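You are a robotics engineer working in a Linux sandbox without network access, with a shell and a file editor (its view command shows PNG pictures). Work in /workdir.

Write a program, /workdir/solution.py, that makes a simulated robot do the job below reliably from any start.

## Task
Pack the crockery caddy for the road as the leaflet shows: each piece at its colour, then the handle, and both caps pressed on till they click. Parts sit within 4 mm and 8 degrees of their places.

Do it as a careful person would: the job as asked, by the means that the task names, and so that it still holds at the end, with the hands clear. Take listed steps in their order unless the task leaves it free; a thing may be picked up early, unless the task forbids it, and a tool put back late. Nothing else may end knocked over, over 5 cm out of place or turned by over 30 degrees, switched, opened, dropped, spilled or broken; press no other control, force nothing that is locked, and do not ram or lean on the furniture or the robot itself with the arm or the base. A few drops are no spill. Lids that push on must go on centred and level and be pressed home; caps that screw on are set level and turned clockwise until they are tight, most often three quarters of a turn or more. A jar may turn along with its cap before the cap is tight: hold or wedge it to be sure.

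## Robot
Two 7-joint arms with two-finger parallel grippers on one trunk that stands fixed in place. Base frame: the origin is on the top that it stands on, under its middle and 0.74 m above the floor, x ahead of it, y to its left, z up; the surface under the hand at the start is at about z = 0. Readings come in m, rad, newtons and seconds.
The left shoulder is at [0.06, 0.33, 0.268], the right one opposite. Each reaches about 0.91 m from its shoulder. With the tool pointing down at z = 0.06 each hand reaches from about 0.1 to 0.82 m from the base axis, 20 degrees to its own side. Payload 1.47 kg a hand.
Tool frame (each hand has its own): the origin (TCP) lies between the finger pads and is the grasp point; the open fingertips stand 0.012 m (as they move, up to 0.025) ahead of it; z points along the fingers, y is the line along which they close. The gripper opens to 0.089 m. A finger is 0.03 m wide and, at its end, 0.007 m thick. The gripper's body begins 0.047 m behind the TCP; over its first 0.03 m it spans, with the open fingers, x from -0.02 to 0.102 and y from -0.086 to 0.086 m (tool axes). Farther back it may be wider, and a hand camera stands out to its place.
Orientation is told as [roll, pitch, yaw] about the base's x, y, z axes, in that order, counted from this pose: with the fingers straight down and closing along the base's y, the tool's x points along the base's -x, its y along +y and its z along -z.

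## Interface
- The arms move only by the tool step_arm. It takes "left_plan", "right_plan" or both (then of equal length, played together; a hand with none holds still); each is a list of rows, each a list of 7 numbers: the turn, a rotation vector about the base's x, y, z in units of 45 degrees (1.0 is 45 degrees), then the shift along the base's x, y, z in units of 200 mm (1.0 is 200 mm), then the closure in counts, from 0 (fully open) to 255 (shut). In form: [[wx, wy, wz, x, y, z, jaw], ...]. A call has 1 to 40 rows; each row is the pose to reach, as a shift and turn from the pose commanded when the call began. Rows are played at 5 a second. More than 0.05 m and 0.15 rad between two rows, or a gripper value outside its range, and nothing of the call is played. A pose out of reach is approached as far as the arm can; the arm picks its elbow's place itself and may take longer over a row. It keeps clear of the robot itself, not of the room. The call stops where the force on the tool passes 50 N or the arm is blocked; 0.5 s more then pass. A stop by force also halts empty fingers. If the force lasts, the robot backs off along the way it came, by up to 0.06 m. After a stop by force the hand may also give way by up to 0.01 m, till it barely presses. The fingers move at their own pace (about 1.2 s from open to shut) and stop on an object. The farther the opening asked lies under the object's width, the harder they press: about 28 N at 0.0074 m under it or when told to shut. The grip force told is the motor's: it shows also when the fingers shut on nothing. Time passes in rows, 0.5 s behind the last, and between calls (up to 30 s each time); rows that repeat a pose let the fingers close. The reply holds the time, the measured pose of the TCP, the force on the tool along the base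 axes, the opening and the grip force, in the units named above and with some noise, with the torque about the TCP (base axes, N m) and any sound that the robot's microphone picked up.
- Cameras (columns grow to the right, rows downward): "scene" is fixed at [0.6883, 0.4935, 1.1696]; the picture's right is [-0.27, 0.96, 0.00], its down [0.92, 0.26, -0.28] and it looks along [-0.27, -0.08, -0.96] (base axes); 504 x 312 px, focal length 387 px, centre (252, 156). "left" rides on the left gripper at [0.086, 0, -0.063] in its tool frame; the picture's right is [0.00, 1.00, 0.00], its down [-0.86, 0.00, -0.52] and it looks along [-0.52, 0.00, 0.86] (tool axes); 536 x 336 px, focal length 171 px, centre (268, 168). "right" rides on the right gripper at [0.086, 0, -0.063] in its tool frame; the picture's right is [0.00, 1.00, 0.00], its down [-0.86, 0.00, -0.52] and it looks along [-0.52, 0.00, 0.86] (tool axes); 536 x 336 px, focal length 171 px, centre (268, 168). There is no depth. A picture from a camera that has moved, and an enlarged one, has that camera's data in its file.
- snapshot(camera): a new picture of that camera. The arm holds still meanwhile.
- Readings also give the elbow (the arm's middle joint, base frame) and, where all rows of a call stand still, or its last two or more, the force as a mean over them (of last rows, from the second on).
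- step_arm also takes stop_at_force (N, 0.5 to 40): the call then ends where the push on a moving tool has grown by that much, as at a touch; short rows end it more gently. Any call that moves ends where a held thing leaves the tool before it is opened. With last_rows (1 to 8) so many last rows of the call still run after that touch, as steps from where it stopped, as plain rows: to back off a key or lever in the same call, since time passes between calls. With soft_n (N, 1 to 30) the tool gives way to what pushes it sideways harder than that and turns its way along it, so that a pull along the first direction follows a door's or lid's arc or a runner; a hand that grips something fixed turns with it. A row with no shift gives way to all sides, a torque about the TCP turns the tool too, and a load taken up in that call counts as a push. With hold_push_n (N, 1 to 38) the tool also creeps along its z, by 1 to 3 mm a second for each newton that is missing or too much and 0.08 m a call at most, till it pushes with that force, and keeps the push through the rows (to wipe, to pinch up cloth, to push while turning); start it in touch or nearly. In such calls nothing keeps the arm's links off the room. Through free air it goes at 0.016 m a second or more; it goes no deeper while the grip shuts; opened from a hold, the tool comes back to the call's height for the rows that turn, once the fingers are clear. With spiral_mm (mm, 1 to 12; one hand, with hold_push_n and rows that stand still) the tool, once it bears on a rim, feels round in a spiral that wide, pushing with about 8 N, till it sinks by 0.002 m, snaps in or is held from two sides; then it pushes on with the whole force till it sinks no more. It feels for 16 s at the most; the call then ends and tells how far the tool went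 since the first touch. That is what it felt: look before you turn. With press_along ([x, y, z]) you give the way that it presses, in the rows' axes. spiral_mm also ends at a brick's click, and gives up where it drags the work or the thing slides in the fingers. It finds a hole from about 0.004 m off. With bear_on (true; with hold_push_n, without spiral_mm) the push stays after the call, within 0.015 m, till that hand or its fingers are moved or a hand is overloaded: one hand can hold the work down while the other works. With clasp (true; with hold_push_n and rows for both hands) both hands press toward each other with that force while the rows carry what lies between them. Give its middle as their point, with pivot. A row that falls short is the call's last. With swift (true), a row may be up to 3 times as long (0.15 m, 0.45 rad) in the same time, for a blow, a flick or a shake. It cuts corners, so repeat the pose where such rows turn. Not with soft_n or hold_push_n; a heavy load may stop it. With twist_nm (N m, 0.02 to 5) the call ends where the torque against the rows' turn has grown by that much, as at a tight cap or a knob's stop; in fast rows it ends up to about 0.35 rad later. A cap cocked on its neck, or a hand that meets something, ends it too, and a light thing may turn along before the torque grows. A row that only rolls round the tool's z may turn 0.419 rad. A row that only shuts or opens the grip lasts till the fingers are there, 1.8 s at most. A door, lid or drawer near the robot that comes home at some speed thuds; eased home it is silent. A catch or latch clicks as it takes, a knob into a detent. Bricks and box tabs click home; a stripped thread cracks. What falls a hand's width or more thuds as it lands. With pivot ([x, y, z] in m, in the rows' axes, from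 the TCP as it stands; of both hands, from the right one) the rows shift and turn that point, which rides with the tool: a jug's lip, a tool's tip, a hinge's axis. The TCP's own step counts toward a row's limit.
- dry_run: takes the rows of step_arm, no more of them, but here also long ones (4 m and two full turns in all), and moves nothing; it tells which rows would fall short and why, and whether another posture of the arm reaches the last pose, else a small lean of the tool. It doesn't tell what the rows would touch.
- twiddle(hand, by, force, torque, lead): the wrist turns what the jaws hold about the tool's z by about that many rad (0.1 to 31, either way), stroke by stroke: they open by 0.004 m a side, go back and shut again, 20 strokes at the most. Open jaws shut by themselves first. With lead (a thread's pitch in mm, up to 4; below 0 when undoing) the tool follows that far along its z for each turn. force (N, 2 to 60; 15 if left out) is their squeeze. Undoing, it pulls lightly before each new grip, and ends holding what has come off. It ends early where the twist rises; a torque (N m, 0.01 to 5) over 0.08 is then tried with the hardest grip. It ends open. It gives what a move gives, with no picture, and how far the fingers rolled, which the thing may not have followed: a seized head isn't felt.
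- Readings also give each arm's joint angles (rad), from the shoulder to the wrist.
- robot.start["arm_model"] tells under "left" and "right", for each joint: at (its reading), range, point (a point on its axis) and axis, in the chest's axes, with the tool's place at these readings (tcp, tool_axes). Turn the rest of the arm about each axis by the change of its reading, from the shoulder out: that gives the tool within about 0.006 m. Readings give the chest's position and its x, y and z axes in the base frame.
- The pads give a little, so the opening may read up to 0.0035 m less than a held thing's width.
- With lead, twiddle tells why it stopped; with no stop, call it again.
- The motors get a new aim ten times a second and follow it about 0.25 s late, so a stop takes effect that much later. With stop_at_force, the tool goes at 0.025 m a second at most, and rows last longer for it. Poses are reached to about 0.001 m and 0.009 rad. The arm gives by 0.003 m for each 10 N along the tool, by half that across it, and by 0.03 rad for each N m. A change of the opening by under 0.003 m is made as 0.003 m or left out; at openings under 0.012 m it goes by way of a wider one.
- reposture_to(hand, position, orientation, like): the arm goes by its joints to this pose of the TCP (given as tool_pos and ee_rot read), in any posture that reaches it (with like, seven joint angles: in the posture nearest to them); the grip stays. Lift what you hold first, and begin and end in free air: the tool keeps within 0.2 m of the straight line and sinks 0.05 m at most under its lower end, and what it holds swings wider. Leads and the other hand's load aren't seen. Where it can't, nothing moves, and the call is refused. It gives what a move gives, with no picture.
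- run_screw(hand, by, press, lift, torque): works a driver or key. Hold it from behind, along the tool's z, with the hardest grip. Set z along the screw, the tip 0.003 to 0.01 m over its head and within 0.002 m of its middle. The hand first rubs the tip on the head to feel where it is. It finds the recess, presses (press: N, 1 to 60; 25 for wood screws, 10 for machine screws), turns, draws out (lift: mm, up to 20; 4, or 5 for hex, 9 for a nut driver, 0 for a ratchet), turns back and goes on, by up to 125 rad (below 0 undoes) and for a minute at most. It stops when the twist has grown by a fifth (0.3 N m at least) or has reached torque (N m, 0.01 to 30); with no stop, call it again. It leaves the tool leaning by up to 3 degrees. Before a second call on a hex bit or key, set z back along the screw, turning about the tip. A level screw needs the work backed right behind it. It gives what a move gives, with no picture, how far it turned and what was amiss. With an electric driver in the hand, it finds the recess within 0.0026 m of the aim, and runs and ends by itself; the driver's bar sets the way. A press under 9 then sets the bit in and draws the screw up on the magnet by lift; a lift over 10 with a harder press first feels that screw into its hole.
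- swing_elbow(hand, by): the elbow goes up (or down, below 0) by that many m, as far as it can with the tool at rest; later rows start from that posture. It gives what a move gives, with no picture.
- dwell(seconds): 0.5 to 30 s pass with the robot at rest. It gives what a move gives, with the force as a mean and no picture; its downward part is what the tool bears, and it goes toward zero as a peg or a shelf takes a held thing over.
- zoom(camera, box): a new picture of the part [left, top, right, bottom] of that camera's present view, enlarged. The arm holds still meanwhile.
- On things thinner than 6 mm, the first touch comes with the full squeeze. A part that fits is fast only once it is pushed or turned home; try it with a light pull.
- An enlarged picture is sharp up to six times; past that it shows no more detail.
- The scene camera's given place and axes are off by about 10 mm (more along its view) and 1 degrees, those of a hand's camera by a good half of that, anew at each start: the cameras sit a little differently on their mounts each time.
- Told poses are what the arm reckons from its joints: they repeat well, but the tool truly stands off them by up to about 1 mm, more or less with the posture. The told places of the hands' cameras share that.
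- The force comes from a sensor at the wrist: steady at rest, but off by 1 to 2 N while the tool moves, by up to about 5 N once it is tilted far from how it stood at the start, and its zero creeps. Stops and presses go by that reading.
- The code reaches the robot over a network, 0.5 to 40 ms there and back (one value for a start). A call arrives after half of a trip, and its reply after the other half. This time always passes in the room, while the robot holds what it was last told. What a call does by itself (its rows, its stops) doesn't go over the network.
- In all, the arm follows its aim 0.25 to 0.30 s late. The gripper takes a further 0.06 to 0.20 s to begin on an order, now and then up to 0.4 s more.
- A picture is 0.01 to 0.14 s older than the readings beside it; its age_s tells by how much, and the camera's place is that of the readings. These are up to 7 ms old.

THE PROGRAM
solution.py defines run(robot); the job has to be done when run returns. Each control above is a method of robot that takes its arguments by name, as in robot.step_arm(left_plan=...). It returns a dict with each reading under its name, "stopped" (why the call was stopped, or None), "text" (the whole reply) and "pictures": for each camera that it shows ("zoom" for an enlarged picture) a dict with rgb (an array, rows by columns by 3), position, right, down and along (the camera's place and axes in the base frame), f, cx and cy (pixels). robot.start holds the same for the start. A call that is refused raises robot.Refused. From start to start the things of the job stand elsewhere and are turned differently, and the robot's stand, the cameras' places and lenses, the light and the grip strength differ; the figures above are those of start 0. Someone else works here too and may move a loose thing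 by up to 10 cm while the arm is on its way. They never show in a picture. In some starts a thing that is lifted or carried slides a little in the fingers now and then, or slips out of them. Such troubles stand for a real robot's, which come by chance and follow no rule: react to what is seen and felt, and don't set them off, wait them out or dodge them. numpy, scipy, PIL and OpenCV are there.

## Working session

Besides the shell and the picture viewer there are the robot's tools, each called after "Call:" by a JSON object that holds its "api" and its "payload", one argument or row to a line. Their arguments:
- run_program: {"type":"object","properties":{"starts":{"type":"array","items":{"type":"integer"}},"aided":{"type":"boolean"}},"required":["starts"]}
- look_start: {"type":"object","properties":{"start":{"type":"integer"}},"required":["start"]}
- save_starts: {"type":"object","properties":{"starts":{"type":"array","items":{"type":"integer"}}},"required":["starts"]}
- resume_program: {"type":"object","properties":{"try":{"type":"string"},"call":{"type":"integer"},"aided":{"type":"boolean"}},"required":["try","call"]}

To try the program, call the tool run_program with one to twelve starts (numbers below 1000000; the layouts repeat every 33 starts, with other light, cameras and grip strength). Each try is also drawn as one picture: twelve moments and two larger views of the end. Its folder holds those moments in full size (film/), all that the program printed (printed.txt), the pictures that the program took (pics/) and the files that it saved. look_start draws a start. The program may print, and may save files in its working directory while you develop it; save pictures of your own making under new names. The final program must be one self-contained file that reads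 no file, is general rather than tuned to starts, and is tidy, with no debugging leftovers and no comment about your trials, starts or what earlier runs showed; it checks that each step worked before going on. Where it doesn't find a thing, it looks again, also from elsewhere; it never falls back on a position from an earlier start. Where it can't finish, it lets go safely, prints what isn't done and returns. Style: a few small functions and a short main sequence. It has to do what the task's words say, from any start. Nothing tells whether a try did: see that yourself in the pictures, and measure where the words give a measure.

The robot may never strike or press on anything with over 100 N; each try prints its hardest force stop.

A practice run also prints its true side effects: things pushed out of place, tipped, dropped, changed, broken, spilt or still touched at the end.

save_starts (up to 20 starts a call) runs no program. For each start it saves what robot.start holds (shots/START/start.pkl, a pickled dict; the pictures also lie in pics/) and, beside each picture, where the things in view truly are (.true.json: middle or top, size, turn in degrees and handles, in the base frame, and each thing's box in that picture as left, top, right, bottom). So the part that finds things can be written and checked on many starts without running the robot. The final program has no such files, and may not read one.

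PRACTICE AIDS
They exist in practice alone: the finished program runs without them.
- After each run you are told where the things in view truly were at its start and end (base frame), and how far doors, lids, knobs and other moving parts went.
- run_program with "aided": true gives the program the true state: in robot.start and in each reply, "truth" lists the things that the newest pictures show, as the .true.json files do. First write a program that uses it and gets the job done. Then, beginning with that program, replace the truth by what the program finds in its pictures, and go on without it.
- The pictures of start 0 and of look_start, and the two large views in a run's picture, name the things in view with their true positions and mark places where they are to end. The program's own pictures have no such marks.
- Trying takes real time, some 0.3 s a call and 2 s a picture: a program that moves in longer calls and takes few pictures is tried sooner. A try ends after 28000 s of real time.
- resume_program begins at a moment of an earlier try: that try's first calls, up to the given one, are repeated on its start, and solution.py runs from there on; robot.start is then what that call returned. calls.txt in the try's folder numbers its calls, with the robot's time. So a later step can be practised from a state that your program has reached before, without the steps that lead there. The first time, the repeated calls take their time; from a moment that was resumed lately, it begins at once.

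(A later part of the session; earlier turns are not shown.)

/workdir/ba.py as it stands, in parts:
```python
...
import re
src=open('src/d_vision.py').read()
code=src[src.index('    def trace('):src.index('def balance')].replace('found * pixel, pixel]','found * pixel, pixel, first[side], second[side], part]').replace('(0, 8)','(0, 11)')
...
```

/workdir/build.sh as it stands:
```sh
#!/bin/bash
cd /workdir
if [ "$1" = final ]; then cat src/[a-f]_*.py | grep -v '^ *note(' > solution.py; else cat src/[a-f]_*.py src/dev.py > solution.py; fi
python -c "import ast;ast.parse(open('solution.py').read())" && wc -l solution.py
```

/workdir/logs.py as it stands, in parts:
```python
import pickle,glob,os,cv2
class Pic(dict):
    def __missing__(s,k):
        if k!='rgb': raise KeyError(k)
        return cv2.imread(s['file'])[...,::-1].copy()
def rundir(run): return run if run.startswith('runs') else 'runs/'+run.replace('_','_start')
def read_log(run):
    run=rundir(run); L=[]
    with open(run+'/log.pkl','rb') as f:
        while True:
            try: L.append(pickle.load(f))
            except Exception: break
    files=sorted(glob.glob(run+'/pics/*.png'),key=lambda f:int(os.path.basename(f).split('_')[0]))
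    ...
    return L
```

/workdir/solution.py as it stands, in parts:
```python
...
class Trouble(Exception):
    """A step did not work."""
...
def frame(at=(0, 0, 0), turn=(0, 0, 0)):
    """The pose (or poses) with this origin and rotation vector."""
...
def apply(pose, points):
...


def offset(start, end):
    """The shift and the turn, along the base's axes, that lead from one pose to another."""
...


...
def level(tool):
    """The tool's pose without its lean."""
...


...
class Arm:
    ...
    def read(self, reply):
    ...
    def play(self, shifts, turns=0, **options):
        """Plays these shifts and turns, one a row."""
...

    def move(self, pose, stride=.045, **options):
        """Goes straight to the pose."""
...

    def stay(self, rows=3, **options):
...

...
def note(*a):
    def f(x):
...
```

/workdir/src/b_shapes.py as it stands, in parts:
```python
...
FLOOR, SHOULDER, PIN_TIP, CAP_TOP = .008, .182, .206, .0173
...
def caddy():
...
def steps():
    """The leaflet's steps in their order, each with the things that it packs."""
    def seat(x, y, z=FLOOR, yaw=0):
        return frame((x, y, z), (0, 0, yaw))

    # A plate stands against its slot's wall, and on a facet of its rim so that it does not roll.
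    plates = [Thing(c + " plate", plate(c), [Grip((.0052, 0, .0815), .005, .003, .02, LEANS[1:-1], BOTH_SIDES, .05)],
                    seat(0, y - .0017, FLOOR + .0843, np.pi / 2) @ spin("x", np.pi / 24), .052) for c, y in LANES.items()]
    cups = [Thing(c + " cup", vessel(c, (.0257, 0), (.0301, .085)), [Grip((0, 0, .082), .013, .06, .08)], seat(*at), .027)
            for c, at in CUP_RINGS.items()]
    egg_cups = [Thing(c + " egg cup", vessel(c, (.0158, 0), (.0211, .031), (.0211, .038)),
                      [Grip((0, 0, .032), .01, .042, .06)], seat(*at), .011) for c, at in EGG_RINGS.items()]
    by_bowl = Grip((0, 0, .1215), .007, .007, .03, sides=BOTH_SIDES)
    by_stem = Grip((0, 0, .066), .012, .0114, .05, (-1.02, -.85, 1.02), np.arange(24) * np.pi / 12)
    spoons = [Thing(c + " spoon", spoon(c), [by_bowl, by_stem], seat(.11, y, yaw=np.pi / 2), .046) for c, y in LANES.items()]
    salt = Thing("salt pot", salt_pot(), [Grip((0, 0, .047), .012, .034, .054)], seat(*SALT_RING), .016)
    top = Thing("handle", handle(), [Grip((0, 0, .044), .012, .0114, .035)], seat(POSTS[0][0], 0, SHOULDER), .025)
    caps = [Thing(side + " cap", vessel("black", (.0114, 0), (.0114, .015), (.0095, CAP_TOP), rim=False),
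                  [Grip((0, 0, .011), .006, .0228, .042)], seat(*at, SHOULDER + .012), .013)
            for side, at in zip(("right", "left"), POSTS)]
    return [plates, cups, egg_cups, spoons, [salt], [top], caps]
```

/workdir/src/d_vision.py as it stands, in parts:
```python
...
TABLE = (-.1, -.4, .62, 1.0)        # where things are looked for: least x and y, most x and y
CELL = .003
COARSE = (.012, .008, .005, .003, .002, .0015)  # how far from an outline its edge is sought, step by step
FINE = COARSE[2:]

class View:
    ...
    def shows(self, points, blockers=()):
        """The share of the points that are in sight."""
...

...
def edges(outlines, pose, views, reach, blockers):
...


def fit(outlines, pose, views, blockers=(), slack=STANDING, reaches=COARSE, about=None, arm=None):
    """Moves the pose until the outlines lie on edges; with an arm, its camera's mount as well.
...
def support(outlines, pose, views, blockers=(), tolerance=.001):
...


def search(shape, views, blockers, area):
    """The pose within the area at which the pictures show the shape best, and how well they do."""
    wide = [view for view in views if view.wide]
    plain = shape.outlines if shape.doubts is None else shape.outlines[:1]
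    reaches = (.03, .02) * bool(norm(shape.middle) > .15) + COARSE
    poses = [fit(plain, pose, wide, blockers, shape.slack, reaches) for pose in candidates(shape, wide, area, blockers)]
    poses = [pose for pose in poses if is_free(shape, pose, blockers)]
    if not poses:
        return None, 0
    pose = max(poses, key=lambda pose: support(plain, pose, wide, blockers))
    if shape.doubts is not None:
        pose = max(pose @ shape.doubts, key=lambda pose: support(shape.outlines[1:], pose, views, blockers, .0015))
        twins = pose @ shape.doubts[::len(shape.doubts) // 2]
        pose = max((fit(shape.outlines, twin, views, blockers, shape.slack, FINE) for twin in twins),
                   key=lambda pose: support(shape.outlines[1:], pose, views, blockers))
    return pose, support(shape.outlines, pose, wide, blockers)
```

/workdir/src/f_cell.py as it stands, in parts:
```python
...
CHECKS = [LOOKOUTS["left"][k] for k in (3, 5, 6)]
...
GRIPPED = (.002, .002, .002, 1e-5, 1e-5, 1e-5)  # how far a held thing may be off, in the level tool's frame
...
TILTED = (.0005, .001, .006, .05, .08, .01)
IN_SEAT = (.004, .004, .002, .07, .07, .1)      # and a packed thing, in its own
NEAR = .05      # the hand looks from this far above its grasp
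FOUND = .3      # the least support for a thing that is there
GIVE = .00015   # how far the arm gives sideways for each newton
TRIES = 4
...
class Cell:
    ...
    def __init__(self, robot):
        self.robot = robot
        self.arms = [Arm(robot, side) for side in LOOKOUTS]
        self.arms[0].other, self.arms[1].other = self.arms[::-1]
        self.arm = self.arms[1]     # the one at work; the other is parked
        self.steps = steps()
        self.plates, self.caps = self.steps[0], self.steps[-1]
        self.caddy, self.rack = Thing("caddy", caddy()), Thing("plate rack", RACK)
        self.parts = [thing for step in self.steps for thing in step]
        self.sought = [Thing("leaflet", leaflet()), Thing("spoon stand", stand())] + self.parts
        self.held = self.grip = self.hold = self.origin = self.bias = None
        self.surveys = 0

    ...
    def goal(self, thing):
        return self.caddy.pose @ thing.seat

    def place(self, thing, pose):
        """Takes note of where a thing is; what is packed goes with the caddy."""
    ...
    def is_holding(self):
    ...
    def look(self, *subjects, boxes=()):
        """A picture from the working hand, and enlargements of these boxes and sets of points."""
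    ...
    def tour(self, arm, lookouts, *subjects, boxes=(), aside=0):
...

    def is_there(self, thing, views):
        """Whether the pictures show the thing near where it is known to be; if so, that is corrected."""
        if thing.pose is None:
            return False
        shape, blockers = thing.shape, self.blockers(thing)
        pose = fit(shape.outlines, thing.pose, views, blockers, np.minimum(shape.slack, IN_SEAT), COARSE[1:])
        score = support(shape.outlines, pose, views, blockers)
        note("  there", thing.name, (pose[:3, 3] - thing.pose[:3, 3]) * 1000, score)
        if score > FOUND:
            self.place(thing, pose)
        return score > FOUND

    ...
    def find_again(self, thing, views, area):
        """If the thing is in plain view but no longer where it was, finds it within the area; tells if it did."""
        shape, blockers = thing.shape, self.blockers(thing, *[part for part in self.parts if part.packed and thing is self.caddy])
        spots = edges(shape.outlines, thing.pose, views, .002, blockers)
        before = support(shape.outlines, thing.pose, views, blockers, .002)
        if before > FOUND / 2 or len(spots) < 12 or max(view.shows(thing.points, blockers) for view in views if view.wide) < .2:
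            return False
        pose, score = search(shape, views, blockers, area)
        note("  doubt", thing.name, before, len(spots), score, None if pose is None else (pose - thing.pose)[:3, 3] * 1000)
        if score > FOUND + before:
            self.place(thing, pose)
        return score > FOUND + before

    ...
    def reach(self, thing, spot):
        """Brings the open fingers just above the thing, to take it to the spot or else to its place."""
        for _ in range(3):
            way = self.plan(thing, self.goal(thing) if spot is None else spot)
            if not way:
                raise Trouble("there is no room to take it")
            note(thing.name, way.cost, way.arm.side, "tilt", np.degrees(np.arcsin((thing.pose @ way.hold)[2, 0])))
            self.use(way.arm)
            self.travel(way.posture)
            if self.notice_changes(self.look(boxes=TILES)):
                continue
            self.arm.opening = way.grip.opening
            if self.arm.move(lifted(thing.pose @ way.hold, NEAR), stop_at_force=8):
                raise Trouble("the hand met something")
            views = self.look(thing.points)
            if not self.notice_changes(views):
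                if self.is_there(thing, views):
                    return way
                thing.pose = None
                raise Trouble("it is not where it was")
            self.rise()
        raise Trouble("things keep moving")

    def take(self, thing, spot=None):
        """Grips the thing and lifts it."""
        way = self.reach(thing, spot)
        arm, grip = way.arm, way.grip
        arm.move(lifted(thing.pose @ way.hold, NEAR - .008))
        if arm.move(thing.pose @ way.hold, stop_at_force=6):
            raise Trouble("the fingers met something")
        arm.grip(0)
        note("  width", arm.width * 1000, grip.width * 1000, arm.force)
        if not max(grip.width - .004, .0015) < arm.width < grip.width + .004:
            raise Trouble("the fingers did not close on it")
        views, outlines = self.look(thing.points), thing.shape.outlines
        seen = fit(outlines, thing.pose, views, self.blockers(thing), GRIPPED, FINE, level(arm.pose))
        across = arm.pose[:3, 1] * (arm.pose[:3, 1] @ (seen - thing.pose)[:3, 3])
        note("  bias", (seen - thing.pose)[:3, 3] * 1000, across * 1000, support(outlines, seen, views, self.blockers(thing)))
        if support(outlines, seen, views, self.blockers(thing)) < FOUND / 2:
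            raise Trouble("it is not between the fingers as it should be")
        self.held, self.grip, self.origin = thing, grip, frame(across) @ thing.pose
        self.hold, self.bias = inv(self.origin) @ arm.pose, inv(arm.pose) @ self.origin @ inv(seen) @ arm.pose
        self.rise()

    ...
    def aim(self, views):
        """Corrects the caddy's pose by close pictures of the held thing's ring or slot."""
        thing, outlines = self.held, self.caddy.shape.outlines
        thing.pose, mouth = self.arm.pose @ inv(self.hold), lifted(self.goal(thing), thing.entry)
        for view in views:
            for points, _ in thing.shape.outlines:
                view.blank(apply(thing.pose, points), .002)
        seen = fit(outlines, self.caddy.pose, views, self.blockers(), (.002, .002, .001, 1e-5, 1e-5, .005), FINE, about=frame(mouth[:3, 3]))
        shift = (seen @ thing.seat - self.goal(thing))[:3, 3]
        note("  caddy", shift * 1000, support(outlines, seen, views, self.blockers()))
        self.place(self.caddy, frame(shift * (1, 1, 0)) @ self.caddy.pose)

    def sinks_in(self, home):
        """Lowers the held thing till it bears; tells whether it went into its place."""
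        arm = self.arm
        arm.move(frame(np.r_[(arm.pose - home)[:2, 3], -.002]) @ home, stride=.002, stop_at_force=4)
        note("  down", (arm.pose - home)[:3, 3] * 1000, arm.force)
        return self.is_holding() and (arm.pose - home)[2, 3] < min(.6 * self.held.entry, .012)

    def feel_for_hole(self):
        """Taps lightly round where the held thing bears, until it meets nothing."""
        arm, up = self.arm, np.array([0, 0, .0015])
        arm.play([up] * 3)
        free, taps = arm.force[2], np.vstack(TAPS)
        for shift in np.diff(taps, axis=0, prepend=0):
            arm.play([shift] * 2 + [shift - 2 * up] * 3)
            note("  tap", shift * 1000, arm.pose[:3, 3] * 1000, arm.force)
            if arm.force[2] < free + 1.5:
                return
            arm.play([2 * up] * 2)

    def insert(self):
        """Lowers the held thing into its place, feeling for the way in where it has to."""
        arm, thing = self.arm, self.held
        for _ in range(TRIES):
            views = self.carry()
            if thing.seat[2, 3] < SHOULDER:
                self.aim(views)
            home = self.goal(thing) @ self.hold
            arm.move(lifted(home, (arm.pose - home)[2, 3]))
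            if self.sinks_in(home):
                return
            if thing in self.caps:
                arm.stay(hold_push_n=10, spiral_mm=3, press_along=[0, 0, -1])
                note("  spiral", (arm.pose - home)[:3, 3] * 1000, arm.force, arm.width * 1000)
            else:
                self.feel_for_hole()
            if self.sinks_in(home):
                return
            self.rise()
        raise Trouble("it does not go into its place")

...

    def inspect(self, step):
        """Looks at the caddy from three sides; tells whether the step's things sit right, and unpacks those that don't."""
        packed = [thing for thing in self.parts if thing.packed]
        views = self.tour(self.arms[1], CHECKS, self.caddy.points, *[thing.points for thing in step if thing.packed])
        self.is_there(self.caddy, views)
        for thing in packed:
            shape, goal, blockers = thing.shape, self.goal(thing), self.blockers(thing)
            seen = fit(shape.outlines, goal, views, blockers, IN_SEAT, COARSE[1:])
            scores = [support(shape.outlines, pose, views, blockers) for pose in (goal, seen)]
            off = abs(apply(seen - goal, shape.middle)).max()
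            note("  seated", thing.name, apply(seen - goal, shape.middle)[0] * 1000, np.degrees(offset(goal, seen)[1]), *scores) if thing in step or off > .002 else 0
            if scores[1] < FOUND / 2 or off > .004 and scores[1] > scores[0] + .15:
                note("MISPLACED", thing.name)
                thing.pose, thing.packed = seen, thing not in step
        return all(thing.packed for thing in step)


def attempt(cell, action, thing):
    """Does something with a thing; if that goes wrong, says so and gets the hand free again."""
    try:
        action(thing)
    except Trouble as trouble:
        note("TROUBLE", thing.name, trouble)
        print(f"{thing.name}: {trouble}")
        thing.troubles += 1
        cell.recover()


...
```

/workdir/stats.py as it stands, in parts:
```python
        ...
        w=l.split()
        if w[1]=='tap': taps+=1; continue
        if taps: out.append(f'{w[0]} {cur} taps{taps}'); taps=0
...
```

```bash
cd /workdir && grep -E "seated .* cup" runs/012_start*/notes.txt | tr -d '[]' | awk '{n=NF; d=sqrt($(n-7)^2+$(n-6)^2+$(n-5)^2); if(d>2.2) print}' | cut -c6-130; grep -h TROUBLE runs/010_start*/notes.txt | cut -c6-90 | sort | uniq -c | sort -rn | head; python - <<'E'
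from logs import *
import glob
for d in sorted(glob.glob('runs/012_start*')):
    T={}
    for l in read_log(d):
        for t in l[2].get('truth',[]): T[t['name']]=t
    print(d[5:],[(k,t.get('tilt')) for k,t in T.items() if 'plate' not in k and t.get('tilt')],end='; ')
E
```

```text
012_start11/notes.txt: 509   seated green cup 2.5 -2.7 1.0 -4.5 -2.4 -1.6 0.614 0.704
012_start12/notes.txt: 505   seated green cup 2.7 -2.4 -0.6 -3.2 -3.1 0.1 0.733 0.697
012_start12/notes.txt: 651   seated red cup -2.2 -0.1 -1.3 0.0 0.9 -1.1 0.607 0.790
012_start12/notes.txt: 696   seated red cup -2.1 0.3 -0.7 0.2 0.9 -2.2 0.587 0.799
012_start12/notes.txt: 864   seated red cup -2.1 0.1 -0.8 0.1 1.0 -1.7 0.649 0.821
012_start4/notes.txt: 374   seated yellow cup 2.4 -2.4 1.9 -1.1 -0.9 -2.7 0.494 0.770
012_start4/notes.txt: 517   seated green cup 2.5 -2.4 -0.7 -3.8 -2.5 -0.2 0.597 0.666
      3 TROUBLE red spoon it does not go into its place
      2 TROUBLE green cup there is no room to take it
      1 TROUBLE yellow spoon it does not go into its place
      1 TROUBLE salt pot it does not go into its place
      1 TROUBLE red plate it does not go into its place
      1 TROUBLE red egg cup it does not go into its place
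      1 TROUBLE red cup the fingers did not close on it
      1 TROUBLE handle it could not be lifted
      1 TROUBLE green spoon it does not go into its place
      1 TROUBLE blue plate it could not be lifted
012_start0 []; 012_start11 []; 012_start12 []; 012_start13 []; 012_start3 []; 012_start4 []; 012_start5 []; 012_start9 []; 
```

```bash
cd /workdir && cp -r src src_012 && python - <<'E'
def sub(p,a,b,n=1):
    s=open(p).read(); assert s.count(a)>=1,(p,a); open(p,'w').write(s.replace(a,b) if n==0 else s.replace(a,b,n))
f='src/f_cell.py'
sub('src/b_shapes.py',"""    # A plate stands against its slot's wall, and on a facet of its rim so that it does not roll.
""","""    # A plate stands on a facet of its rim, so that it does not roll.
""")
sub('src/b_shapes.py',"seat(0, y - .0017, FLOOR + .0843","seat(0, y, FLOOR + .0843")
sub(f,"""IN_SEAT = (.004, .004, .002, .07, .07, .1)      # and a packed thing, in its own
""","""IN_SEAT = (.004, .004, .002, .07, .07, .1)      # and a standing thing, in its own
EDGE_ON = (.004, 1e-5, .002, .07, .07, .1)      # seen from its edge, a plate only shows a shift across
TO_WALL = frame((0, -.0027, 0))     # a plate is led down its slot's wall, so that it stays upright
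""")
sub(f,"""        return self.caddy.pose @ thing.seat

""","""        return self.caddy.pose @ (TO_WALL @ thing.seat if thing in self.plates else thing.seat)

""")
sub(f,"self.plates, self.caps = self.steps[0], self.steps[-1]","self.plates, *_, (self.handle,), self.caps = self.steps")
sub(f,"""    def is_there(self, thing, views):""","""    def is_there(self, thing, views, slack=IN_SEAT):""")
sub(f,"np.minimum(shape.slack, IN_SEAT), COARSE[1:])","np.minimum(shape.slack, slack), COARSE[1:])")
sub(f,"""                if self.is_there(thing, views):
                    return way""","""                if self.is_there(thing, views, EDGE_ON if thing in self.plates else IN_SEAT):
                    return way""")
sub(f,"""        spots = edges(shape.outlines, thing.pose, views, .002, blockers)
        before = support(shape.outlines, thing.pose, views, blockers, .002)
        if before > FOUND / 2 or len(spots) < 12 or max(view.shows(thing.points, blockers) for view in views if view.wide) < .2:
            return False
        pose, score = search(shape, views, blockers, area)
        note("  doubt", thing.name, before, len(spots), score,""","""        if not is_missing(shape, thing.pose, views, blockers):
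            return False
        before = support(shape.outlines, thing.pose, views, blockers, .002)
        pose, score = search(shape, views, blockers, area)
        note("  doubt", thing.name, before, score,""")
sub(f,"FOUND = .3      # the least support for a thing that is there\n","")
sub('src/d_vision.py',"CELL = .003\n","CELL = .003\nFOUND = .3      # the least support for a thing that is there\n")
sub('src/d_vision.py','''def search(shape''','''def is_missing(shape, pose, views, blockers):
    """Whether the pictures have a clear view of the pose, and yet do not show the shape there."""
    return (support(shape.outlines, pose, views, blockers, .002) < FOUND / 2
            and len(edges(shape.outlines, pose, views, .002, blockers)) >= 12
            and any(view.wide and view.shows(apply(pose, shape.points), blockers) > .2 for view in views))


def search(shape''')
s=open(f).read()
a=s.index("        views, outlines = self.look(thing.points), thing.shape.outlines"); b=s.index("        self.held, self.grip, self.origin = thing, grip")
s=s[:a]+'''        views, blockers = self.look(thing.points), self.blockers(thing)
        if thing is self.handle:    # its hole is in view only now
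            self.is_there(thing, views)
        seen = fit(thing.shape.outlines, thing.pose, views, blockers, GRIPPED, FINE, level(arm.pose))
        across = arm.pose[:3, 1] * (arm.pose[:3, 1] @ (seen - thing.pose)[:3, 3])
        note("  bias", (seen - thing.pose)[:3, 3] * 1000, across * 1000, support(thing.shape.outlines, seen, views, blockers))
        if is_missing(thing.shape, seen, views, blockers) and not thing.troubles:
            raise Trouble("it does not seem to be well between the fingers")
'''+s[b:]
a=s.index("    def sinks_in(self"); b=s.index("    def feel_for_hole")
s=s[:a]+'''    def is_in(self, home):
        return self.is_holding() and (self.arm.pose - home)[2, 3] < min(.6 * self.held.entry, .012)

    def lower(self, home):
        """Goes straight down till the held thing bears."""
        self.arm.move(frame(np.r_[(self.arm.pose - home)[:2, 3], -.002]) @ home, stride=.002, stop_at_force=4)
        note("  down", (self.arm.pose - home)[:3, 3] * 1000, self.arm.force)

    def sinks_in(self, home):
        """Lowers the held thing, letting a bevel lead it aside; tells whether it went into its place."""
        arm = self.arm
        arm.stay()
        free = arm.force
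        self.lower(home)
        if self.is_in(home):
            return True
        for _ in range(10):
            push = arm.force - free
            arm.play([np.r_[1.5 * GIVE * push[:2], max(SINK * (push[2] - 5), -.001)]] * 3)
            note("  ease", (arm.pose - home)[:3, 3] * 1000, arm.force - free)
            if self.is_in(home):
                self.lower(home)
                return self.is_in(home)
        arm.play([(0, 0, SINK * (arm.force - free)[2])] * 3)
        return False

'''+s[b:]
s=s.replace('''            if thing in self.caps:
                arm.stay(hold_push_n=10, spiral_mm=3, press_along=[0, 0, -1])
                note("  spiral", (arm.pose - home)[:3, 3] * 1000, arm.force, arm.width * 1000)
            else:
                self.feel_for_hole()
''','''            self.feel_for_hole()
''')
s=s.replace("GIVE = .00015   # how far the arm gives sideways for each newton","GIVE, SINK = .00015, .0003      # how far the arm gives for each newton, sideways and along the tool")
s=s.replace("""        shift = (seen @ thing.seat - self.goal(thing))[:3, 3]
""","""        shift = ((seen - self.caddy.pose) @ thing.seat)[:3, 3]
""")
a=s.index("    def inspect(self"); b=s.index("def attempt(")
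s=s[:a]+'''    def sits_right(self, thing, views):
        """Measures a packed thing against its place, and takes note of where it is if that is wrong."""
        shape, seat, blockers = thing.shape, self.caddy.pose @ thing.seat, self.blockers(thing)
        seen = fit(shape.outlines, self.goal(thing), views, blockers, IN_SEAT, COARSE[1:])
        before, score = (support(shape.outlines, pose, views, blockers) for pose in (seat, seen))
        off, lean = norm(apply(seen - seat, shape.middle)), norm(offset(seat, seen)[1][:2])
        note("  seated", thing.name, apply(seen - seat, shape.middle)[0] * 1000, np.degrees(offset(seat, seen)[1]), before, score) if thing in self.plates or off > .002 else 0
        if thing in self.plates and thing.troubles < 2 and not any(cup.packed for cup in self.steps[1]):
            right = off < .0032 and lean < .047
        else:
            right = off < .004 or score < before + .15
        if right and score > FOUND / 2:
            return True
        thing.pose = seen
        return False

    def inspect(self, step):
        """Looks at the caddy from three sides; tells whether the step's things sit right, and unpacks those that don't."""
        views = self.tour(self.arms[1], CHECKS, self.caddy.points, *[thing.points for thing in step])
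        self.is_there(self.caddy, views)
        for thing in self.parts:
            if thing.packed and not self.sits_right(thing, views):
                note("MISPLACED", thing.name)
                print(f"{thing.name}: it does not sit right")
                if thing in step and thing not in self.caps:
                    thing.packed, thing.troubles = False, thing.troubles + 1
        return all(thing.packed for thing in step)


'''+s[b:]
open(f,'w').write(s)
E
./build.sh; python -m pyflakes solution.py 2>/dev/null | head; grep -n "replace(" src/f_cell.py
```

```text
1360 solution.py
349:        way = self.plan(replace(cap, grips=PRESSES), cap.pose, [cap])
381:            if self.plan(thing, spot) and self.plan(replace(thing, pose=spot), self.goal(thing), self.parts):
396:        before = [replace(part, pose=self.goal(part)) for part in self.parts[:self.parts.index(thing)]]
```

```bash
cd /workdir && python - <<'E'
def sub(p,a,b,n=1):
    s=open(p).read(); assert s.count(a)>=1,(p,a); open(p,'w').write(s.replace(a,b) if n==0 else s.replace(a,b,n))
f='src/f_cell.py'
sub(f,"def sits_right(self, thing, views):","def sits_right(self, thing, views, strict):")
sub(f,"""        if thing in self.plates and thing.troubles < 2 and not any(cup.packed for cup in self.steps[1]):
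            right = off < .0032 and lean < .047
        else:
            right = off < .004 or score < before + .15
        if right and score > FOUND / 2:
""","""        near = off < .0032 and lean < .047 if strict else off < .004 or score < before + .15
        if near and score > FOUND / 2:
""")
sub(f,"self.sits_right(thing, views):","self.sits_right(thing, views, strict=step is self.plates and thing.troubles < 2):")
sub('stats.py',"        if w[1]=='tap'","        if w[1]=='ease': eases=globals().get('eases',0)+1; peak=max(globals().get('peak',0),sum(float(x)**2 for x in re.findall(r'\\[(.*?)\\]',l)[1].split()[:2])**.5); continue\n        if globals().get('eases'): out.append(f'{w[0]} {cur} ease{eases} F{peak:.0f}'); eases=peak=0\n        if w[1]=='tap'")
E
./build.sh
```

```text
1357 solution.py
```

Call:
{"api": "run_program", "payload": {
  "starts": [3,4,9,11,14,15,16,17],
  "aided": true
}}

```text
start 3: the program ran to its end; ended at 1508 s after 1110 calls; force stops 0; side effects: none; picture: runs/013_start3/film.png
truly, at the start (base frame, m): red picnic plate middle [0.273, 0.038, 0.089], turned 99.0 degrees; red picnic cup middle [0.22, 0.809, 0.043], turned 1.0 degrees; red egg cup middle [0.509, -0.129, 0.019], turned 152.0 degrees; red picnic spoon middle [0.518, 0.469, 0.073], turned 109.0 degrees; yellow picnic plate middle [0.284, -0.033, 0.089], turned 99.0 degrees; yellow picnic cup middle [0.336, 0.59, 0.043], turned 51.0 degrees; yellow egg cup middle [0.472, 0.022, 0.019], turned 112.0 degrees; yellow picnic spoon middle [0.543, 0.661, 0.073], turned -143.0 degrees; green picnic plate middle [0.268, 0.074, 0.089], turned 99.0 degrees; green picnic cup middle [0.393, 0.789, 0.043], turned -40.0 degrees; green egg cup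 middle [0.282, -0.147, 0.019], turned 19.0 degrees; green picnic spoon middle [0.188, 0.558, 0.073], turned 111.0 degrees; blue picnic plate middle [0.279, 0.002, 0.089], turned 99.0 degrees; blue picnic cup middle [0.213, 0.698, 0.043], turned 22.0 degrees; blue egg cup middle [0.475, -0.053, 0.019], turned 148.0 degrees; blue picnic spoon middle [0.327, 0.698, 0.073], turned -49.0 degrees
truly, at the end (base frame, m): red picnic plate middle [0.269, 0.244, 0.092], turned 171.0 degrees; red picnic cup middle [0.219, 0.174, 0.051], turned -155.0 degrees; red egg cup middle [0.424, 0.176, 0.027], turned -170.0 degrees; red picnic spoon middle [0.378, 0.245, 0.081], turned 90.0 degrees; yellow picnic plate middle [0.266, 0.279, 0.092], turned 163.0 degrees; yellow picnic cup middle [0.293, 0.174, 0.051], turned 52.0 degrees; yellow egg cup middle [0.365, 0.174, 0.027], turned 19.0 degrees; yellow picnic spoon middle [0.378, 0.282, 0.081], turned 90.0 degrees; green picnic plate middle [0.269, 0.315, 0.092], turned 164.0 degrees; green picnic cup middle [0.294, 0.424, 0.051], turned -105.0 degrees; green egg cup middle [0.364, 0.425, 0.027], turned 107.0 degrees; green picnic spoon middle [0.379, 0.318, 0.081], turned 90.0 degrees; blue picnic plate middle [0.266, 0.351, 0.092], turned 164.0 degrees; blue picnic cup middle [0.219, 0.423, 0.051], turned -38.0 degrees; blue egg cup middle [0.423, 0.425, 0.027], turned 130.0 degrees; blue picnic spoon middle [0.378, 0.354, 0.081], turned 90.0 degrees
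blue plate: the hand was stopped on its way up
red plate: it does not sit right
yellow plate: it does not sit right
blue plate: it does not sit right
yellow plate: it does not sit right
yellow plate: it does not sit right
yellow plate: it does not sit right
yellow plate: it does not sit right
blue plate: it does not sit right
blue plate: it does not sit right
yellow plate: it does not sit right
yellow plate: it does not sit right
blue plate: it does not sit right
not done: nothing
real s 2312 cpu s 243 MB 362

start 4: the program ran to its end; ended at 1301 s after 921 calls; force stops 0; side effects: none; picture: runs/013_start4/film.png
truly, at the start (base frame, m): red picnic plate middle [0.251, -0.009, 0.089], turned 81.0 degrees; red picnic cup middle [0.203, 0.69, 0.043], turned 57.0 degrees; red egg cup middle [0.033, 0.114, 0.019], turned -14.0 degrees; red picnic spoon middle [0.345, 0.722, 0.073], turned -72.0 degrees; yellow picnic plate middle [0.24, -0.08, 0.089], turned 81.0 degrees; yellow picnic cup middle [0.462, 0.691, 0.043], turned 173.0 degrees; yellow egg cup middle [0.447, -0.178, 0.019], turned -124.0 degrees; yellow picnic spoon middle [0.461, 0.582, 0.073], turned 96.0 degrees; green picnic plate middle [0.256, 0.027, 0.089], turned 81.0 degrees; green picnic cup middle [0.289, 0.524, 0.043], turned 112.0 degrees; green egg cup middle [0.446, 0.035, 0.019], turned -26.0 degrees; green picnic spoon middle [0.003, 0.492, 0.073], turned -6.0 degrees; blue picnic plate middle [0.245, -0.045, 0.089], turned 81.0 degrees; blue picnic cup middle [0.19, 0.588, 0.043], turned 53.0 degrees; blue egg cup middle [0.46, 0.163, 0.019], turned 157.0 degrees; blue picnic spoon middle [0.282, 0.795, 0.073], turned 59.0 degrees
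truly, at the end (base frame, m): red picnic plate middle [0.226, 0.233, 0.092], turned 165.0 degrees; red picnic cup middle [0.172, 0.167, 0.051], turned 111.0 degrees; red egg cup middle [0.376, 0.153, 0.027], turned -53.0 degrees; red picnic spoon middle [0.335, 0.227, 0.081], turned 86.0 degrees; yellow picnic plate middle [0.228, 0.269, 0.092], turned 167.0 degrees; yellow picnic cup middle [0.246, 0.163, 0.051], turned 126.0 degrees; yellow egg cup middle [0.318, 0.157, 0.027], turned -154.0 degrees; yellow picnic spoon middle [0.339, 0.262, 0.081], turned 86.0 degrees; green picnic plate middle [0.232, 0.305, 0.092], turned 166.0 degrees; green picnic cup middle [0.266, 0.413, 0.051], turned 171.0 degrees; green egg cup middle [0.337, 0.407, 0.027], turned 31.0 degrees; green picnic spoon middle [0.341, 0.299, 0.081], turned 85.0 degrees; blue picnic plate middle [0.234, 0.341, 0.092], turned 162.0 degrees; blue picnic cup middle [0.192, 0.418, 0.051], turned 73.0 degrees; blue egg cup middle [0.395, 0.402, 0.027], turned -179.0 degrees; blue picnic spoon middle [0.344, 0.335, 0.081], turned 85.0 degrees
not done: nothing
real s 2013 cpu s 225 MB 362

start 9: the program ran to its end; ended at 1254 s after 903 calls; force stops 0; side effects: none; picture: runs/013_start9/film.png
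truly, at the start (base frame, m): red picnic plate middle [0.186, -0.024, 0.089], turned 77.0 degrees; red picnic cup middle [0.352, 0.76, 0.043], turned -95.0 degrees; red egg cup middle [0.501, 0.115, 0.019], turned -163.0 degrees; red picnic spoon middle [0.492, 0.532, 0.073], turned -157.0 degrees; yellow picnic plate middle [0.17, -0.094, 0.089], turned 77.0 degrees; yellow picnic cup middle [0.342, 0.602, 0.043], turned 37.0 degrees; yellow egg cup middle [0.465, -0.139, 0.019], turned -78.0 degrees; yellow picnic spoon middle [0.496, 0.667, 0.073], turned 86.0 degrees; green picnic plate middle [0.194, 0.011, 0.089], turned 77.0 degrees; green picnic cup middle [0.217, 0.579, 0.043], turned -80.0 degrees; green egg cup middle [0.406, 0.062, 0.019], turned 173.0 degrees; green picnic spoon middle [0.475, 0.775, 0.073], turned -31.0 degrees; blue picnic plate middle [0.178, -0.059, 0.089], turned 77.0 degrees; blue picnic cup middle [0.213, 0.78, 0.043], turned -153.0 degrees; blue egg cup middle [0.502, 0.012, 0.019], turned 70.0 degrees; blue picnic spoon middle [0.507, 0.603, 0.073], turned -166.0 degrees
truly, at the end (base frame, m): red picnic plate middle [0.266, 0.244, 0.092], turned 170.0 degrees; red picnic cup middle [0.219, 0.174, 0.051], turned 48.0 degrees; red egg cup middle [0.423, 0.175, 0.027], turned 171.0 degrees; red picnic spoon middle [0.379, 0.246, 0.081], turned 91.0 degrees; yellow picnic plate middle [0.268, 0.28, 0.092], turned 175.0 degrees; yellow picnic cup middle [0.294, 0.175, 0.051], turned 43.0 degrees; yellow egg cup middle [0.366, 0.175, 0.027], turned -129.0 degrees; yellow picnic spoon middle [0.379, 0.282, 0.081], turned 90.0 degrees; green picnic plate middle [0.269, 0.316, 0.092], turned 171.0 degrees; green picnic cup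 middle [0.294, 0.426, 0.051], turned -42.0 degrees; green egg cup middle [0.364, 0.424, 0.027], turned -56.0 degrees; green picnic spoon middle [0.378, 0.318, 0.081], turned 91.0 degrees; blue picnic plate middle [0.266, 0.352, 0.092], turned 176.0 degrees; blue picnic cup middle [0.218, 0.426, 0.051], turned -39.0 degrees; blue egg cup middle [0.423, 0.425, 0.027], turned 59.0 degrees; blue picnic spoon middle [0.379, 0.354, 0.081], turned 91.0 degrees
green plate: it does not sit right
not done: nothing
real s 1998 cpu s 223 MB 362

start 11: the program ran to its end; ended at 1221 s after 876 calls; force stops 0; side effects: none; picture: runs/013_start11/film.png
truly, at the start (base frame, m): red picnic plate middle [0.2, -0.008, 0.089], turned 69.0 degrees; red picnic cup middle [0.205, 0.647, 0.043], turned -124.0 degrees; red egg cup middle [0.497, 0.022, 0.019], turned 172.0 degrees; red picnic spoon middle [0.505, 0.7, 0.073], turned -8.0 degrees; yellow picnic plate middle [0.173, -0.075, 0.089], turned 69.0 degrees; yellow picnic cup middle [0.328, 0.763, 0.043], turned 32.0 degrees; yellow egg cup middle [0.496, -0.174, 0.019], turned -141.0 degrees; yellow picnic spoon middle [0.256, 0.507, 0.073], turned 20.0 degrees; green picnic plate middle [0.213, 0.025, 0.089], turned 69.0 degrees; green egg cup middle [0.282, -0.209, 0.019], turned 163.0 degrees; green picnic spoon middle [0.491, 0.497, 0.073], turned 113.0 degrees; blue picnic plate middle [0.187, -0.042, 0.089], turned 69.0 degrees; blue picnic cup middle [0.305, 0.649, 0.043], turned -24.0 degrees; blue egg cup middle [0.351, 0.009, 0.019], turned 88.0 degrees; blue picnic spoon middle [0.272, 0.561, 0.073], turned 2.0 degrees; salt pot middle [0.244, 0.777, 0.031], turned 45.0 degrees
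truly, at the end (base frame, m): red picnic plate middle [0.269, 0.243, 0.092], turned 167.0 degrees; red picnic cup middle [0.22, 0.174, 0.051], turned 9.0 degrees; red egg cup middle [0.424, 0.175, 0.027], turned -104.0 degrees; red picnic spoon middle [0.379, 0.246, 0.081], turned 90.0 degrees; yellow picnic plate middle [0.268, 0.279, 0.092], turned 168.0 degrees; yellow picnic cup middle [0.294, 0.176, 0.051], turned -38.0 degrees; yellow egg cup middle [0.365, 0.176, 0.027], turned 140.0 degrees; yellow picnic spoon middle [0.379, 0.283, 0.081], turned 90.0 degrees; green picnic plate middle [0.27, 0.315, 0.092], turned 168.0 degrees; green picnic cup middle [0.293, 0.425, 0.051], turned -20.0 degrees; green egg cup middle [0.364, 0.425, 0.027], turned -177.0 degrees; green picnic spoon middle [0.379, 0.318, 0.081], turned 90.0 degrees; blue picnic plate middle [0.269, 0.352, 0.092], turned 171.0 degrees; blue picnic cup middle [0.22, 0.425, 0.051], turned 45.0 degrees; blue egg cup middle [0.423, 0.425, 0.027], turned 111.0 degrees; blue picnic spoon middle [0.378, 0.355, 0.081], turned 90.0 degrees
yellow plate: it does not sit right
not done: nothing
real s 1872 cpu s 206 MB 362

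start 14: the program ran to its end; ended at 1220 s after 898 calls; force stops 0; side effects: none; picture: runs/013_start14/film.png
truly, at the start (base frame, m): red picnic plate middle [0.2, 0.036, 0.089], turned 94.0 degrees; red picnic cup middle [0.185, 0.556, 0.043], turned 63.0 degrees; red egg cup middle [0.449, 0.076, 0.019], turned -102.0 degrees; red picnic spoon middle [0.542, 0.428, 0.073], turned 178.0 degrees; yellow picnic plate middle [0.205, -0.036, 0.089], turned 94.0 degrees; yellow picnic cup middle [0.181, 0.654, 0.043], turned 164.0 degrees; yellow egg cup middle [0.413, 0.0, 0.019], turned -125.0 degrees; yellow picnic spoon middle [0.425, 0.784, 0.073], turned 140.0 degrees; green picnic plate middle [0.197, 0.072, 0.089], turned 94.0 degrees; green picnic cup middle [0.257, 0.775, 0.043], turned 67.0 degrees; green egg cup middle [0.443, -0.154, 0.019], turned 17.0 degrees; green picnic spoon middle [0.512, 0.508, 0.073], turned -60.0 degrees; blue picnic plate middle [0.203, 0.0, 0.089], turned 94.0 degrees; blue picnic cup middle [0.344, 0.549, 0.043], turned 111.0 degrees; blue egg cup middle [0.262, -0.125, 0.019], turned 158.0 degrees; blue picnic spoon middle [0.468, 0.709, 0.073], turned -83.0 degrees
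truly, at the end (base frame, m): red picnic plate middle [0.268, 0.244, 0.092], turned 173.0 degrees; red picnic cup middle [0.219, 0.174, 0.051], turned -81.0 degrees; red egg cup middle [0.424, 0.175, 0.027], turned -30.0 degrees; red picnic spoon middle [0.378, 0.246, 0.081], turned 90.0 degrees; yellow picnic plate middle [0.267, 0.279, 0.092], turned 161.0 degrees; yellow picnic cup middle [0.294, 0.175, 0.051], turned 139.0 degrees; yellow egg cup middle [0.366, 0.176, 0.027], turned -130.0 degrees; yellow picnic spoon middle [0.379, 0.282, 0.081], turned 90.0 degrees; green picnic plate middle [0.269, 0.316, 0.092], turned 172.0 degrees; green picnic cup middle [0.294, 0.426, 0.051], turned 21.0 degrees; green egg cup middle [0.364, 0.424, 0.027], turned -28.0 degrees; green picnic spoon middle [0.379, 0.319, 0.081], turned 90.0 degrees; blue picnic plate middle [0.268, 0.352, 0.092], turned 169.0 degrees; blue picnic cup middle [0.218, 0.426, 0.051], turned -99.0 degrees; blue egg cup middle [0.422, 0.425, 0.027], turned -144.0 degrees; blue picnic spoon middle [0.379, 0.354, 0.081], turned 91.0 degrees
yellow plate: it does not sit right
green plate: it does not sit right
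yellow plate: it does not sit right
not done: nothing
real s 1957 cpu s 219 MB 361

start 15: the program ran to its end; ended at 642 s after 496 calls; force stops 0; side effects: none; picture: runs/013_start15/film.png
truly, at the start (base frame, m): red picnic plate middle [0.216, 0.013, 0.089], turned 113.0 degrees; red picnic cup middle [0.513, 0.641, 0.043], turned -68.0 degrees; red egg cup middle [0.384, -0.194, 0.019], turned 40.0 degrees; red picnic spoon middle [0.186, 0.523, 0.073], turned 167.0 degrees; yellow picnic plate middle [0.244, -0.053, 0.089], turned 113.0 degrees; yellow picnic cup middle [0.46, 0.794, 0.043], turned 157.0 degrees; yellow egg cup middle [0.496, 0.043, 0.019], turned 170.0 degrees; yellow picnic spoon middle [0.365, 0.622, 0.073], turned -140.0 degrees; green picnic plate middle [0.202, 0.046, 0.089], turned 113.0 degrees; green picnic cup middle [0.197, 0.695, 0.043], turned 64.0 degrees; green egg cup middle [0.466, -0.135, 0.019], turned 89.0 degrees; green picnic spoon middle [0.317, 0.576, 0.073], turned -48.0 degrees; blue picnic plate middle [0.23, -0.02, 0.089], turned 113.0 degrees; blue picnic cup middle [0.321, 0.749, 0.043], turned -102.0 degrees; blue egg cup middle [0.49, -0.047, 0.019], turned -154.0 degrees; blue picnic spoon middle [0.363, 0.51, 0.073], turned 95.0 degrees
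truly, at the end (base frame, m): red picnic plate middle [0.269, 0.244, 0.092], turned 172.0 degrees; red picnic cup middle [0.219, 0.174, 0.051], turned -86.0 degrees; red egg cup middle [0.384, -0.194, 0.019], turned 40.0 degrees; red picnic spoon middle [0.258, 0.66, 0.073], turned 1.0 degrees; yellow picnic plate middle [0.268, 0.28, 0.092], turned 171.0 degrees; yellow picnic cup middle [0.425, 0.877, 0.028], turned 8.0 degrees; yellow egg cup middle [0.496, 0.043, 0.019], turned 170.0 degrees; yellow picnic spoon middle [0.365, 0.622, 0.073], turned -140.0 degrees; green picnic plate middle [0.269, 0.316, 0.092], turned 175.0 degrees; green picnic cup middle [0.293, 0.425, 0.051], turned 123.0 degrees; green egg cup middle [0.466, -0.135, 0.019], turned 89.0 degrees; green picnic spoon middle [0.317, 0.576, 0.073], turned -48.0 degrees; blue picnic plate middle [0.269, 0.352, 0.092], turned 173.0 degrees; blue picnic cup middle [0.217, 0.425, 0.051], turned -78.0 degrees; blue egg cup middle [0.49, -0.047, 0.019], turned -154.0 degrees; blue picnic spoon middle [0.363, 0.51, 0.073], turned 95.0 degrees
blue cup: it slipped out of the fingers
blue cup: it is not where it was
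yellow cup: the hand was stopped on its way up
yellow cup: it is not where it was
blue cup: the hand met something
blue cup: the arm was stopped on its way
a step could not be finished
not done: blue cup, yellow cup, red egg cup, yellow egg cup, green egg cup, blue egg cup, red spoon, yellow spoon, green spoon, blue spoon, salt pot, handle, right cap, left cap
real s 1056 cpu s 131 MB 361

start 16: the program ran to its end; ended at 652 s after 600 calls; force stops 0; side effects: none; picture: runs/013_start16/film.png
truly, at the start (base frame, m): red picnic plate middle [0.268, -0.036, 0.089], turned 66.0 degrees; red picnic cup middle [0.413, 0.807, 0.043], turned 107.0 degrees; red egg cup middle [0.305, 0.099, 0.019], turned 177.0 degrees; red picnic spoon middle [0.358, 0.735, 0.073], turned -131.0 degrees; yellow picnic plate middle [0.239, -0.102, 0.089], turned 66.0 degrees; yellow picnic cup middle [0.202, 0.585, 0.043], turned 162.0 degrees; yellow egg cup middle [0.419, -0.181, 0.019], turned -18.0 degrees; yellow picnic spoon middle [0.236, 0.827, 0.073], turned 135.0 degrees; green picnic plate middle [0.283, -0.003, 0.089], turned 66.0 degrees; green picnic cup middle [0.224, 0.706, 0.043], turned -106.0 degrees; green egg cup middle [0.435, -0.071, 0.019], turned -135.0 degrees; green picnic spoon middle [0.547, 0.454, 0.073], turned 12.0 degrees; blue picnic plate middle [0.254, -0.069, 0.089], turned 66.0 degrees; blue picnic cup middle [0.511, 0.562, 0.043], turned -131.0 degrees; blue egg cup middle [0.413, 0.057, 0.019], turned 178.0 degrees; blue picnic spoon middle [0.523, 0.661, 0.073], turned -105.0 degrees
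truly, at the end (base frame, m): red picnic plate middle [0.268, 0.244, 0.092], turned 171.0 degrees; red picnic cup middle [0.22, 0.174, 0.051], turned 39.0 degrees; red egg cup middle [0.305, 0.099, 0.019], turned 177.0 degrees; red picnic spoon middle [0.358, 0.735, 0.073], turned -131.0 degrees; yellow picnic plate middle [0.268, 0.28, 0.092], turned 170.0 degrees; yellow picnic cup middle [0.294, 0.174, 0.051], turned 137.0 degrees; yellow egg cup middle [0.419, -0.181, 0.019], turned -18.0 degrees; yellow picnic spoon middle [0.236, 0.827, 0.073], turned 135.0 degrees; green picnic plate middle [0.267, 0.316, 0.092], turned 172.0 degrees; green picnic cup middle [0.256, 0.552, 0.028], turned -38.0 degrees; green egg cup middle [0.435, -0.071, 0.019], turned -135.0 degrees; green picnic spoon middle [0.547, 0.454, 0.073], turned 12.0 degrees; blue picnic plate middle [0.269, 0.352, 0.092], turned 174.0 degrees; blue picnic cup middle [0.219, 0.425, 0.051], turned 157.0 degrees; blue egg cup middle [0.413, 0.057, 0.019], turned 178.0 degrees; blue picnic spoon middle [0.523, 0.661, 0.073], turned -105.0 degrees
green cup: the hand was stopped on its way up
green cup: it is not where it was
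a step could not be finished
not done: green cup, red egg cup, yellow egg cup, green egg cup, blue egg cup, red spoon, yellow spoon, green spoon, blue spoon, salt pot, handle, right cap, left cap
real s 1120 cpu s 128 MB 361

start 17: the program ran to its end; ended at 1261 s after 886 calls; force stops 0; side effects: none; picture: runs/013_start17/film.png
truly, at the start (base frame, m): red picnic plate middle [0.265, 0.008, 0.089], turned 100.0 degrees; red picnic cup middle [0.193, 0.752, 0.043], turned 86.0 degrees; red egg cup middle [0.489, -0.169, 0.019], turned 52.0 degrees; red picnic spoon middle [0.529, 0.328, 0.073], turned 175.0 degrees; yellow picnic plate middle [0.276, -0.063, 0.089], turned 100.0 degrees; yellow picnic cup middle [0.293, 0.845, 0.043], turned 75.0 degrees; yellow egg cup middle [0.423, -0.01, 0.019], turned 171.0 degrees; yellow picnic spoon middle [0.461, 0.723, 0.073], turned -79.0 degrees; green picnic plate middle [0.259, 0.044, 0.089], turned 100.0 degrees; green picnic cup middle [0.189, 0.541, 0.043], turned -10.0 degrees; green egg cup middle [0.404, 0.075, 0.019], turned -104.0 degrees; green picnic spoon middle [0.268, 0.599, 0.073], turned 24.0 degrees; blue picnic plate middle [0.271, -0.027, 0.089], turned 100.0 degrees; blue picnic cup middle [0.344, 0.632, 0.043], turned 66.0 degrees; blue egg cup middle [0.505, 0.09, 0.019], turned 64.0 degrees; blue picnic spoon middle [0.402, 0.731, 0.073], turned -163.0 degrees
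truly, at the end (base frame, m): red picnic plate middle [0.267, 0.243, 0.092], turned 168.0 degrees; red picnic cup middle [0.219, 0.175, 0.051], turned -146.0 degrees; red egg cup middle [0.423, 0.175, 0.027], turned -25.0 degrees; red picnic spoon middle [0.379, 0.245, 0.081], turned 90.0 degrees; yellow picnic plate middle [0.266, 0.279, 0.092], turned 168.0 degrees; yellow picnic cup middle [0.293, 0.174, 0.051], turned 18.0 degrees; yellow egg cup middle [0.365, 0.175, 0.027], turned -170.0 degrees; yellow picnic spoon middle [0.378, 0.283, 0.081], turned 90.0 degrees; green picnic plate middle [0.267, 0.316, 0.092], turned 173.0 degrees; green picnic cup middle [0.293, 0.425, 0.051], turned -111.0 degrees; green egg cup middle [0.365, 0.425, 0.027], turned -55.0 degrees; green picnic spoon middle [0.379, 0.319, 0.081], turned 90.0 degrees; blue picnic plate middle [0.267, 0.352, 0.092], turned 171.0 degrees; blue picnic cup middle [0.22, 0.426, 0.051], turned -162.0 degrees; blue egg cup middle [0.423, 0.426, 0.027], turned 75.0 degrees; blue picnic spoon middle [0.377, 0.353, 0.081], turned 90.0 degrees
yellow plate: it does not sit right
yellow plate: it does not sit right
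yellow plate: it does not sit right
yellow plate: it does not sit right
not done: nothing
real s 1967 cpu s 233 MB 362
```

```bash
cd /workdir; python score.py 013; python stats.py 013 900
```

```text
  3 (0.7 -1.3|1.4 l1) (-2.2 -2.3|3.2 l2) (0.9 -2.3|2.4 l2) (-2.0 -2.3|3.0 l2) others max 1.3 spoon tilt [0, 0, 0, 0]
  4 (-0.3 -2.5|2.5 l1) (-1.1 -2.5|2.7 l1) (0.1 -2.3|2.3 l1) (-0.6 -2.2|2.3 l2) others max 1.5 spoon tilt [0, 0, 0, 0]
  9 (-2.4 -1.9|3.1 l1) (-0.4 -1.9|1.9 l1) (0.7 -1.9|2.0 l1) (-2.2 -1.9|2.9 l0) others max 1.6 spoon tilt [0, 0, 0, 0]
 11 (0.3 -3.0|3.0 l2) (-0.6 -3.0|3.1 l2) (1.5 -3.0|3.4 l2) (0.7 -2.0|2.1 l1) others max 1.1 spoon tilt [0, 0, 0, 0]
 14 (-0.5 -1.9|2.0 l1) (-1.4 -2.9|3.3 l3) (0.7 -1.9|2.1 l1) (-0.2 -1.9|2.0 l1) others max 1.6 spoon tilt [0, 0, 0, 0]
 15 (145.7 -45.4|152.6 l1) (109.9 -77.5|134.5 l1) (74.4 -107.6|130.8 l1) (38.7 -138.6|143.9 l1) others max 553.5 spoon tilt [0, 0, 0, 0]
 16 (13.7 -46.0|48.0 l1) (4.7 -47.1|47.4 l1) (-5.3 -48.5|48.8 l1) (-12.4 -49.2|50.7 l1) others max 547.5 spoon tilt [0, 0, 0, 0]
 17 (-1.2 -3.1|3.3 l2) (-2.2 -3.1|3.8 l2) (-1.2 -2.1|2.4 l1) (-1.2 -2.1|2.4 l1) others max 1.6 spoon tilt [0, 0, 0, 0]
3: 186 TROUBLE blue plate the hand was stopped on its way up; 242 MISPLACED red plate; 242 MISPLACED yellow plate; 242 MISPLACED blue plate; 351 MISPLACED yellow plate; 404 MISPLACED yellow plate; 529 doubt yellow cup 0.064 0.740 [18.8 54.3 0.0]; 613 MISPLACED yellow plate; 757 MISPLACED yellow plate; 757 MISPLACED blue plate; 810 yellow spoon slid[0, -1, -2]t0; 840 green spoon slid[0, -1, -6]t0; 902 MISPLACED blue plate; 972 handle slid[0, -2, 0]t2; 990 MISPLACED yellow plate; 1024 right cap ease6 F2; click[-3.0 1.9 17.0]; 1073 left cap ease4 F3; click[-3.9 -0.2 23.3]; 1107 MISPLACED yellow plate; 1107 MISPLACED blue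 plate
4: 236 doubt red cup 0.006 0.689 [62.6 4.1 -0.0]; 480 green egg cup ease3 F2; 558 red spoon slid[2, 0, 1]t1; 623 ASIDE green spoon [0.240 0.560]; 832 right cap ease2 F1; click[-4.0 2.7 15.2]; 881 left cap ease5 F2; click[-4.5 0.8 22.3]
9: 751 handle ease9 F2; 770 MISPLACED green plate; click[-1.4 -4.6 23.4]; 869 left cap ease5 F3; click[-3.3 0.2 12.4]
11: 325 doubt caddy 0.138 0.093 [57.5 -146.9 0.0]; 371 MISPLACED yellow plate; click[-0.7 -3.4 13.4]; 842 left cap ease4 F2; click[-3.6 -0.2 14.4]
14: 253 red cup slid[0, 0, -4]t0; 269 doubt blue cup 0.112 0.834 [-51.6 34.5 0.0]; 568 red spoon ease10 F0; 570 red spoon taps1; 664 blue spoon slid[0, -1, -5]t0; 783 MISPLACED yellow plate; 783 MISPLACED green plate; 814 right cap ease2 F1; click[-3.3 1.0 14.9]; 862 left cap ease3 F1; click[-3.9 -1.0 20.0]; 895 MISPLACED yellow plate
15: 155 doubt red egg cup 0.024 0.291 [-0.8 14.8 0.0]; 256 red cup slid[0, 0, -7]t0; 293 TROUBLE blue cup it slipped out of the fingers; 302 doubt blue cup 0.000 0 None; 305 doubt blue cup 0.000 0 None; 305 TROUBLE blue cup it is not where it was; 325 TROUBLE yellow cup the hand was stopped on its way up; 331 doubt yellow cup 0.046 0.256 [-27.6 71.4 -0.0]; 334 doubt yellow cup 0.106 0.154 [-11.0 9.0 -0.0]; 334 TROUBLE yellow cup it is not where it was; 451 ASIDE red spoon [0.260 0.660]; 491 TROUBLE blue cup the hand met something; 494 TROUBLE blue cup the arm was stopped on its way
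16: 337 TROUBLE green cup the hand was stopped on its way up; 343 doubt green cup 0.000 0 None; 346 doubt green cup 0.000 0 None; 346 TROUBLE green cup it is not where it was
17: 378 MISPLACED yellow plate; 473 doubt blue egg cup 0.000 0.625 [-94.3 -31.0 0.0]; 528 MISPLACED yellow plate; 705 salt pot ease3 F3; 766 MISPLACED yellow plate; 798 right cap ease3 F1; click[-3.4 1.7 15.5]; 848 left cap ease6 F3; click[-4.0 -2.0 27.4]; 883 MISPLACED yellow plate
```

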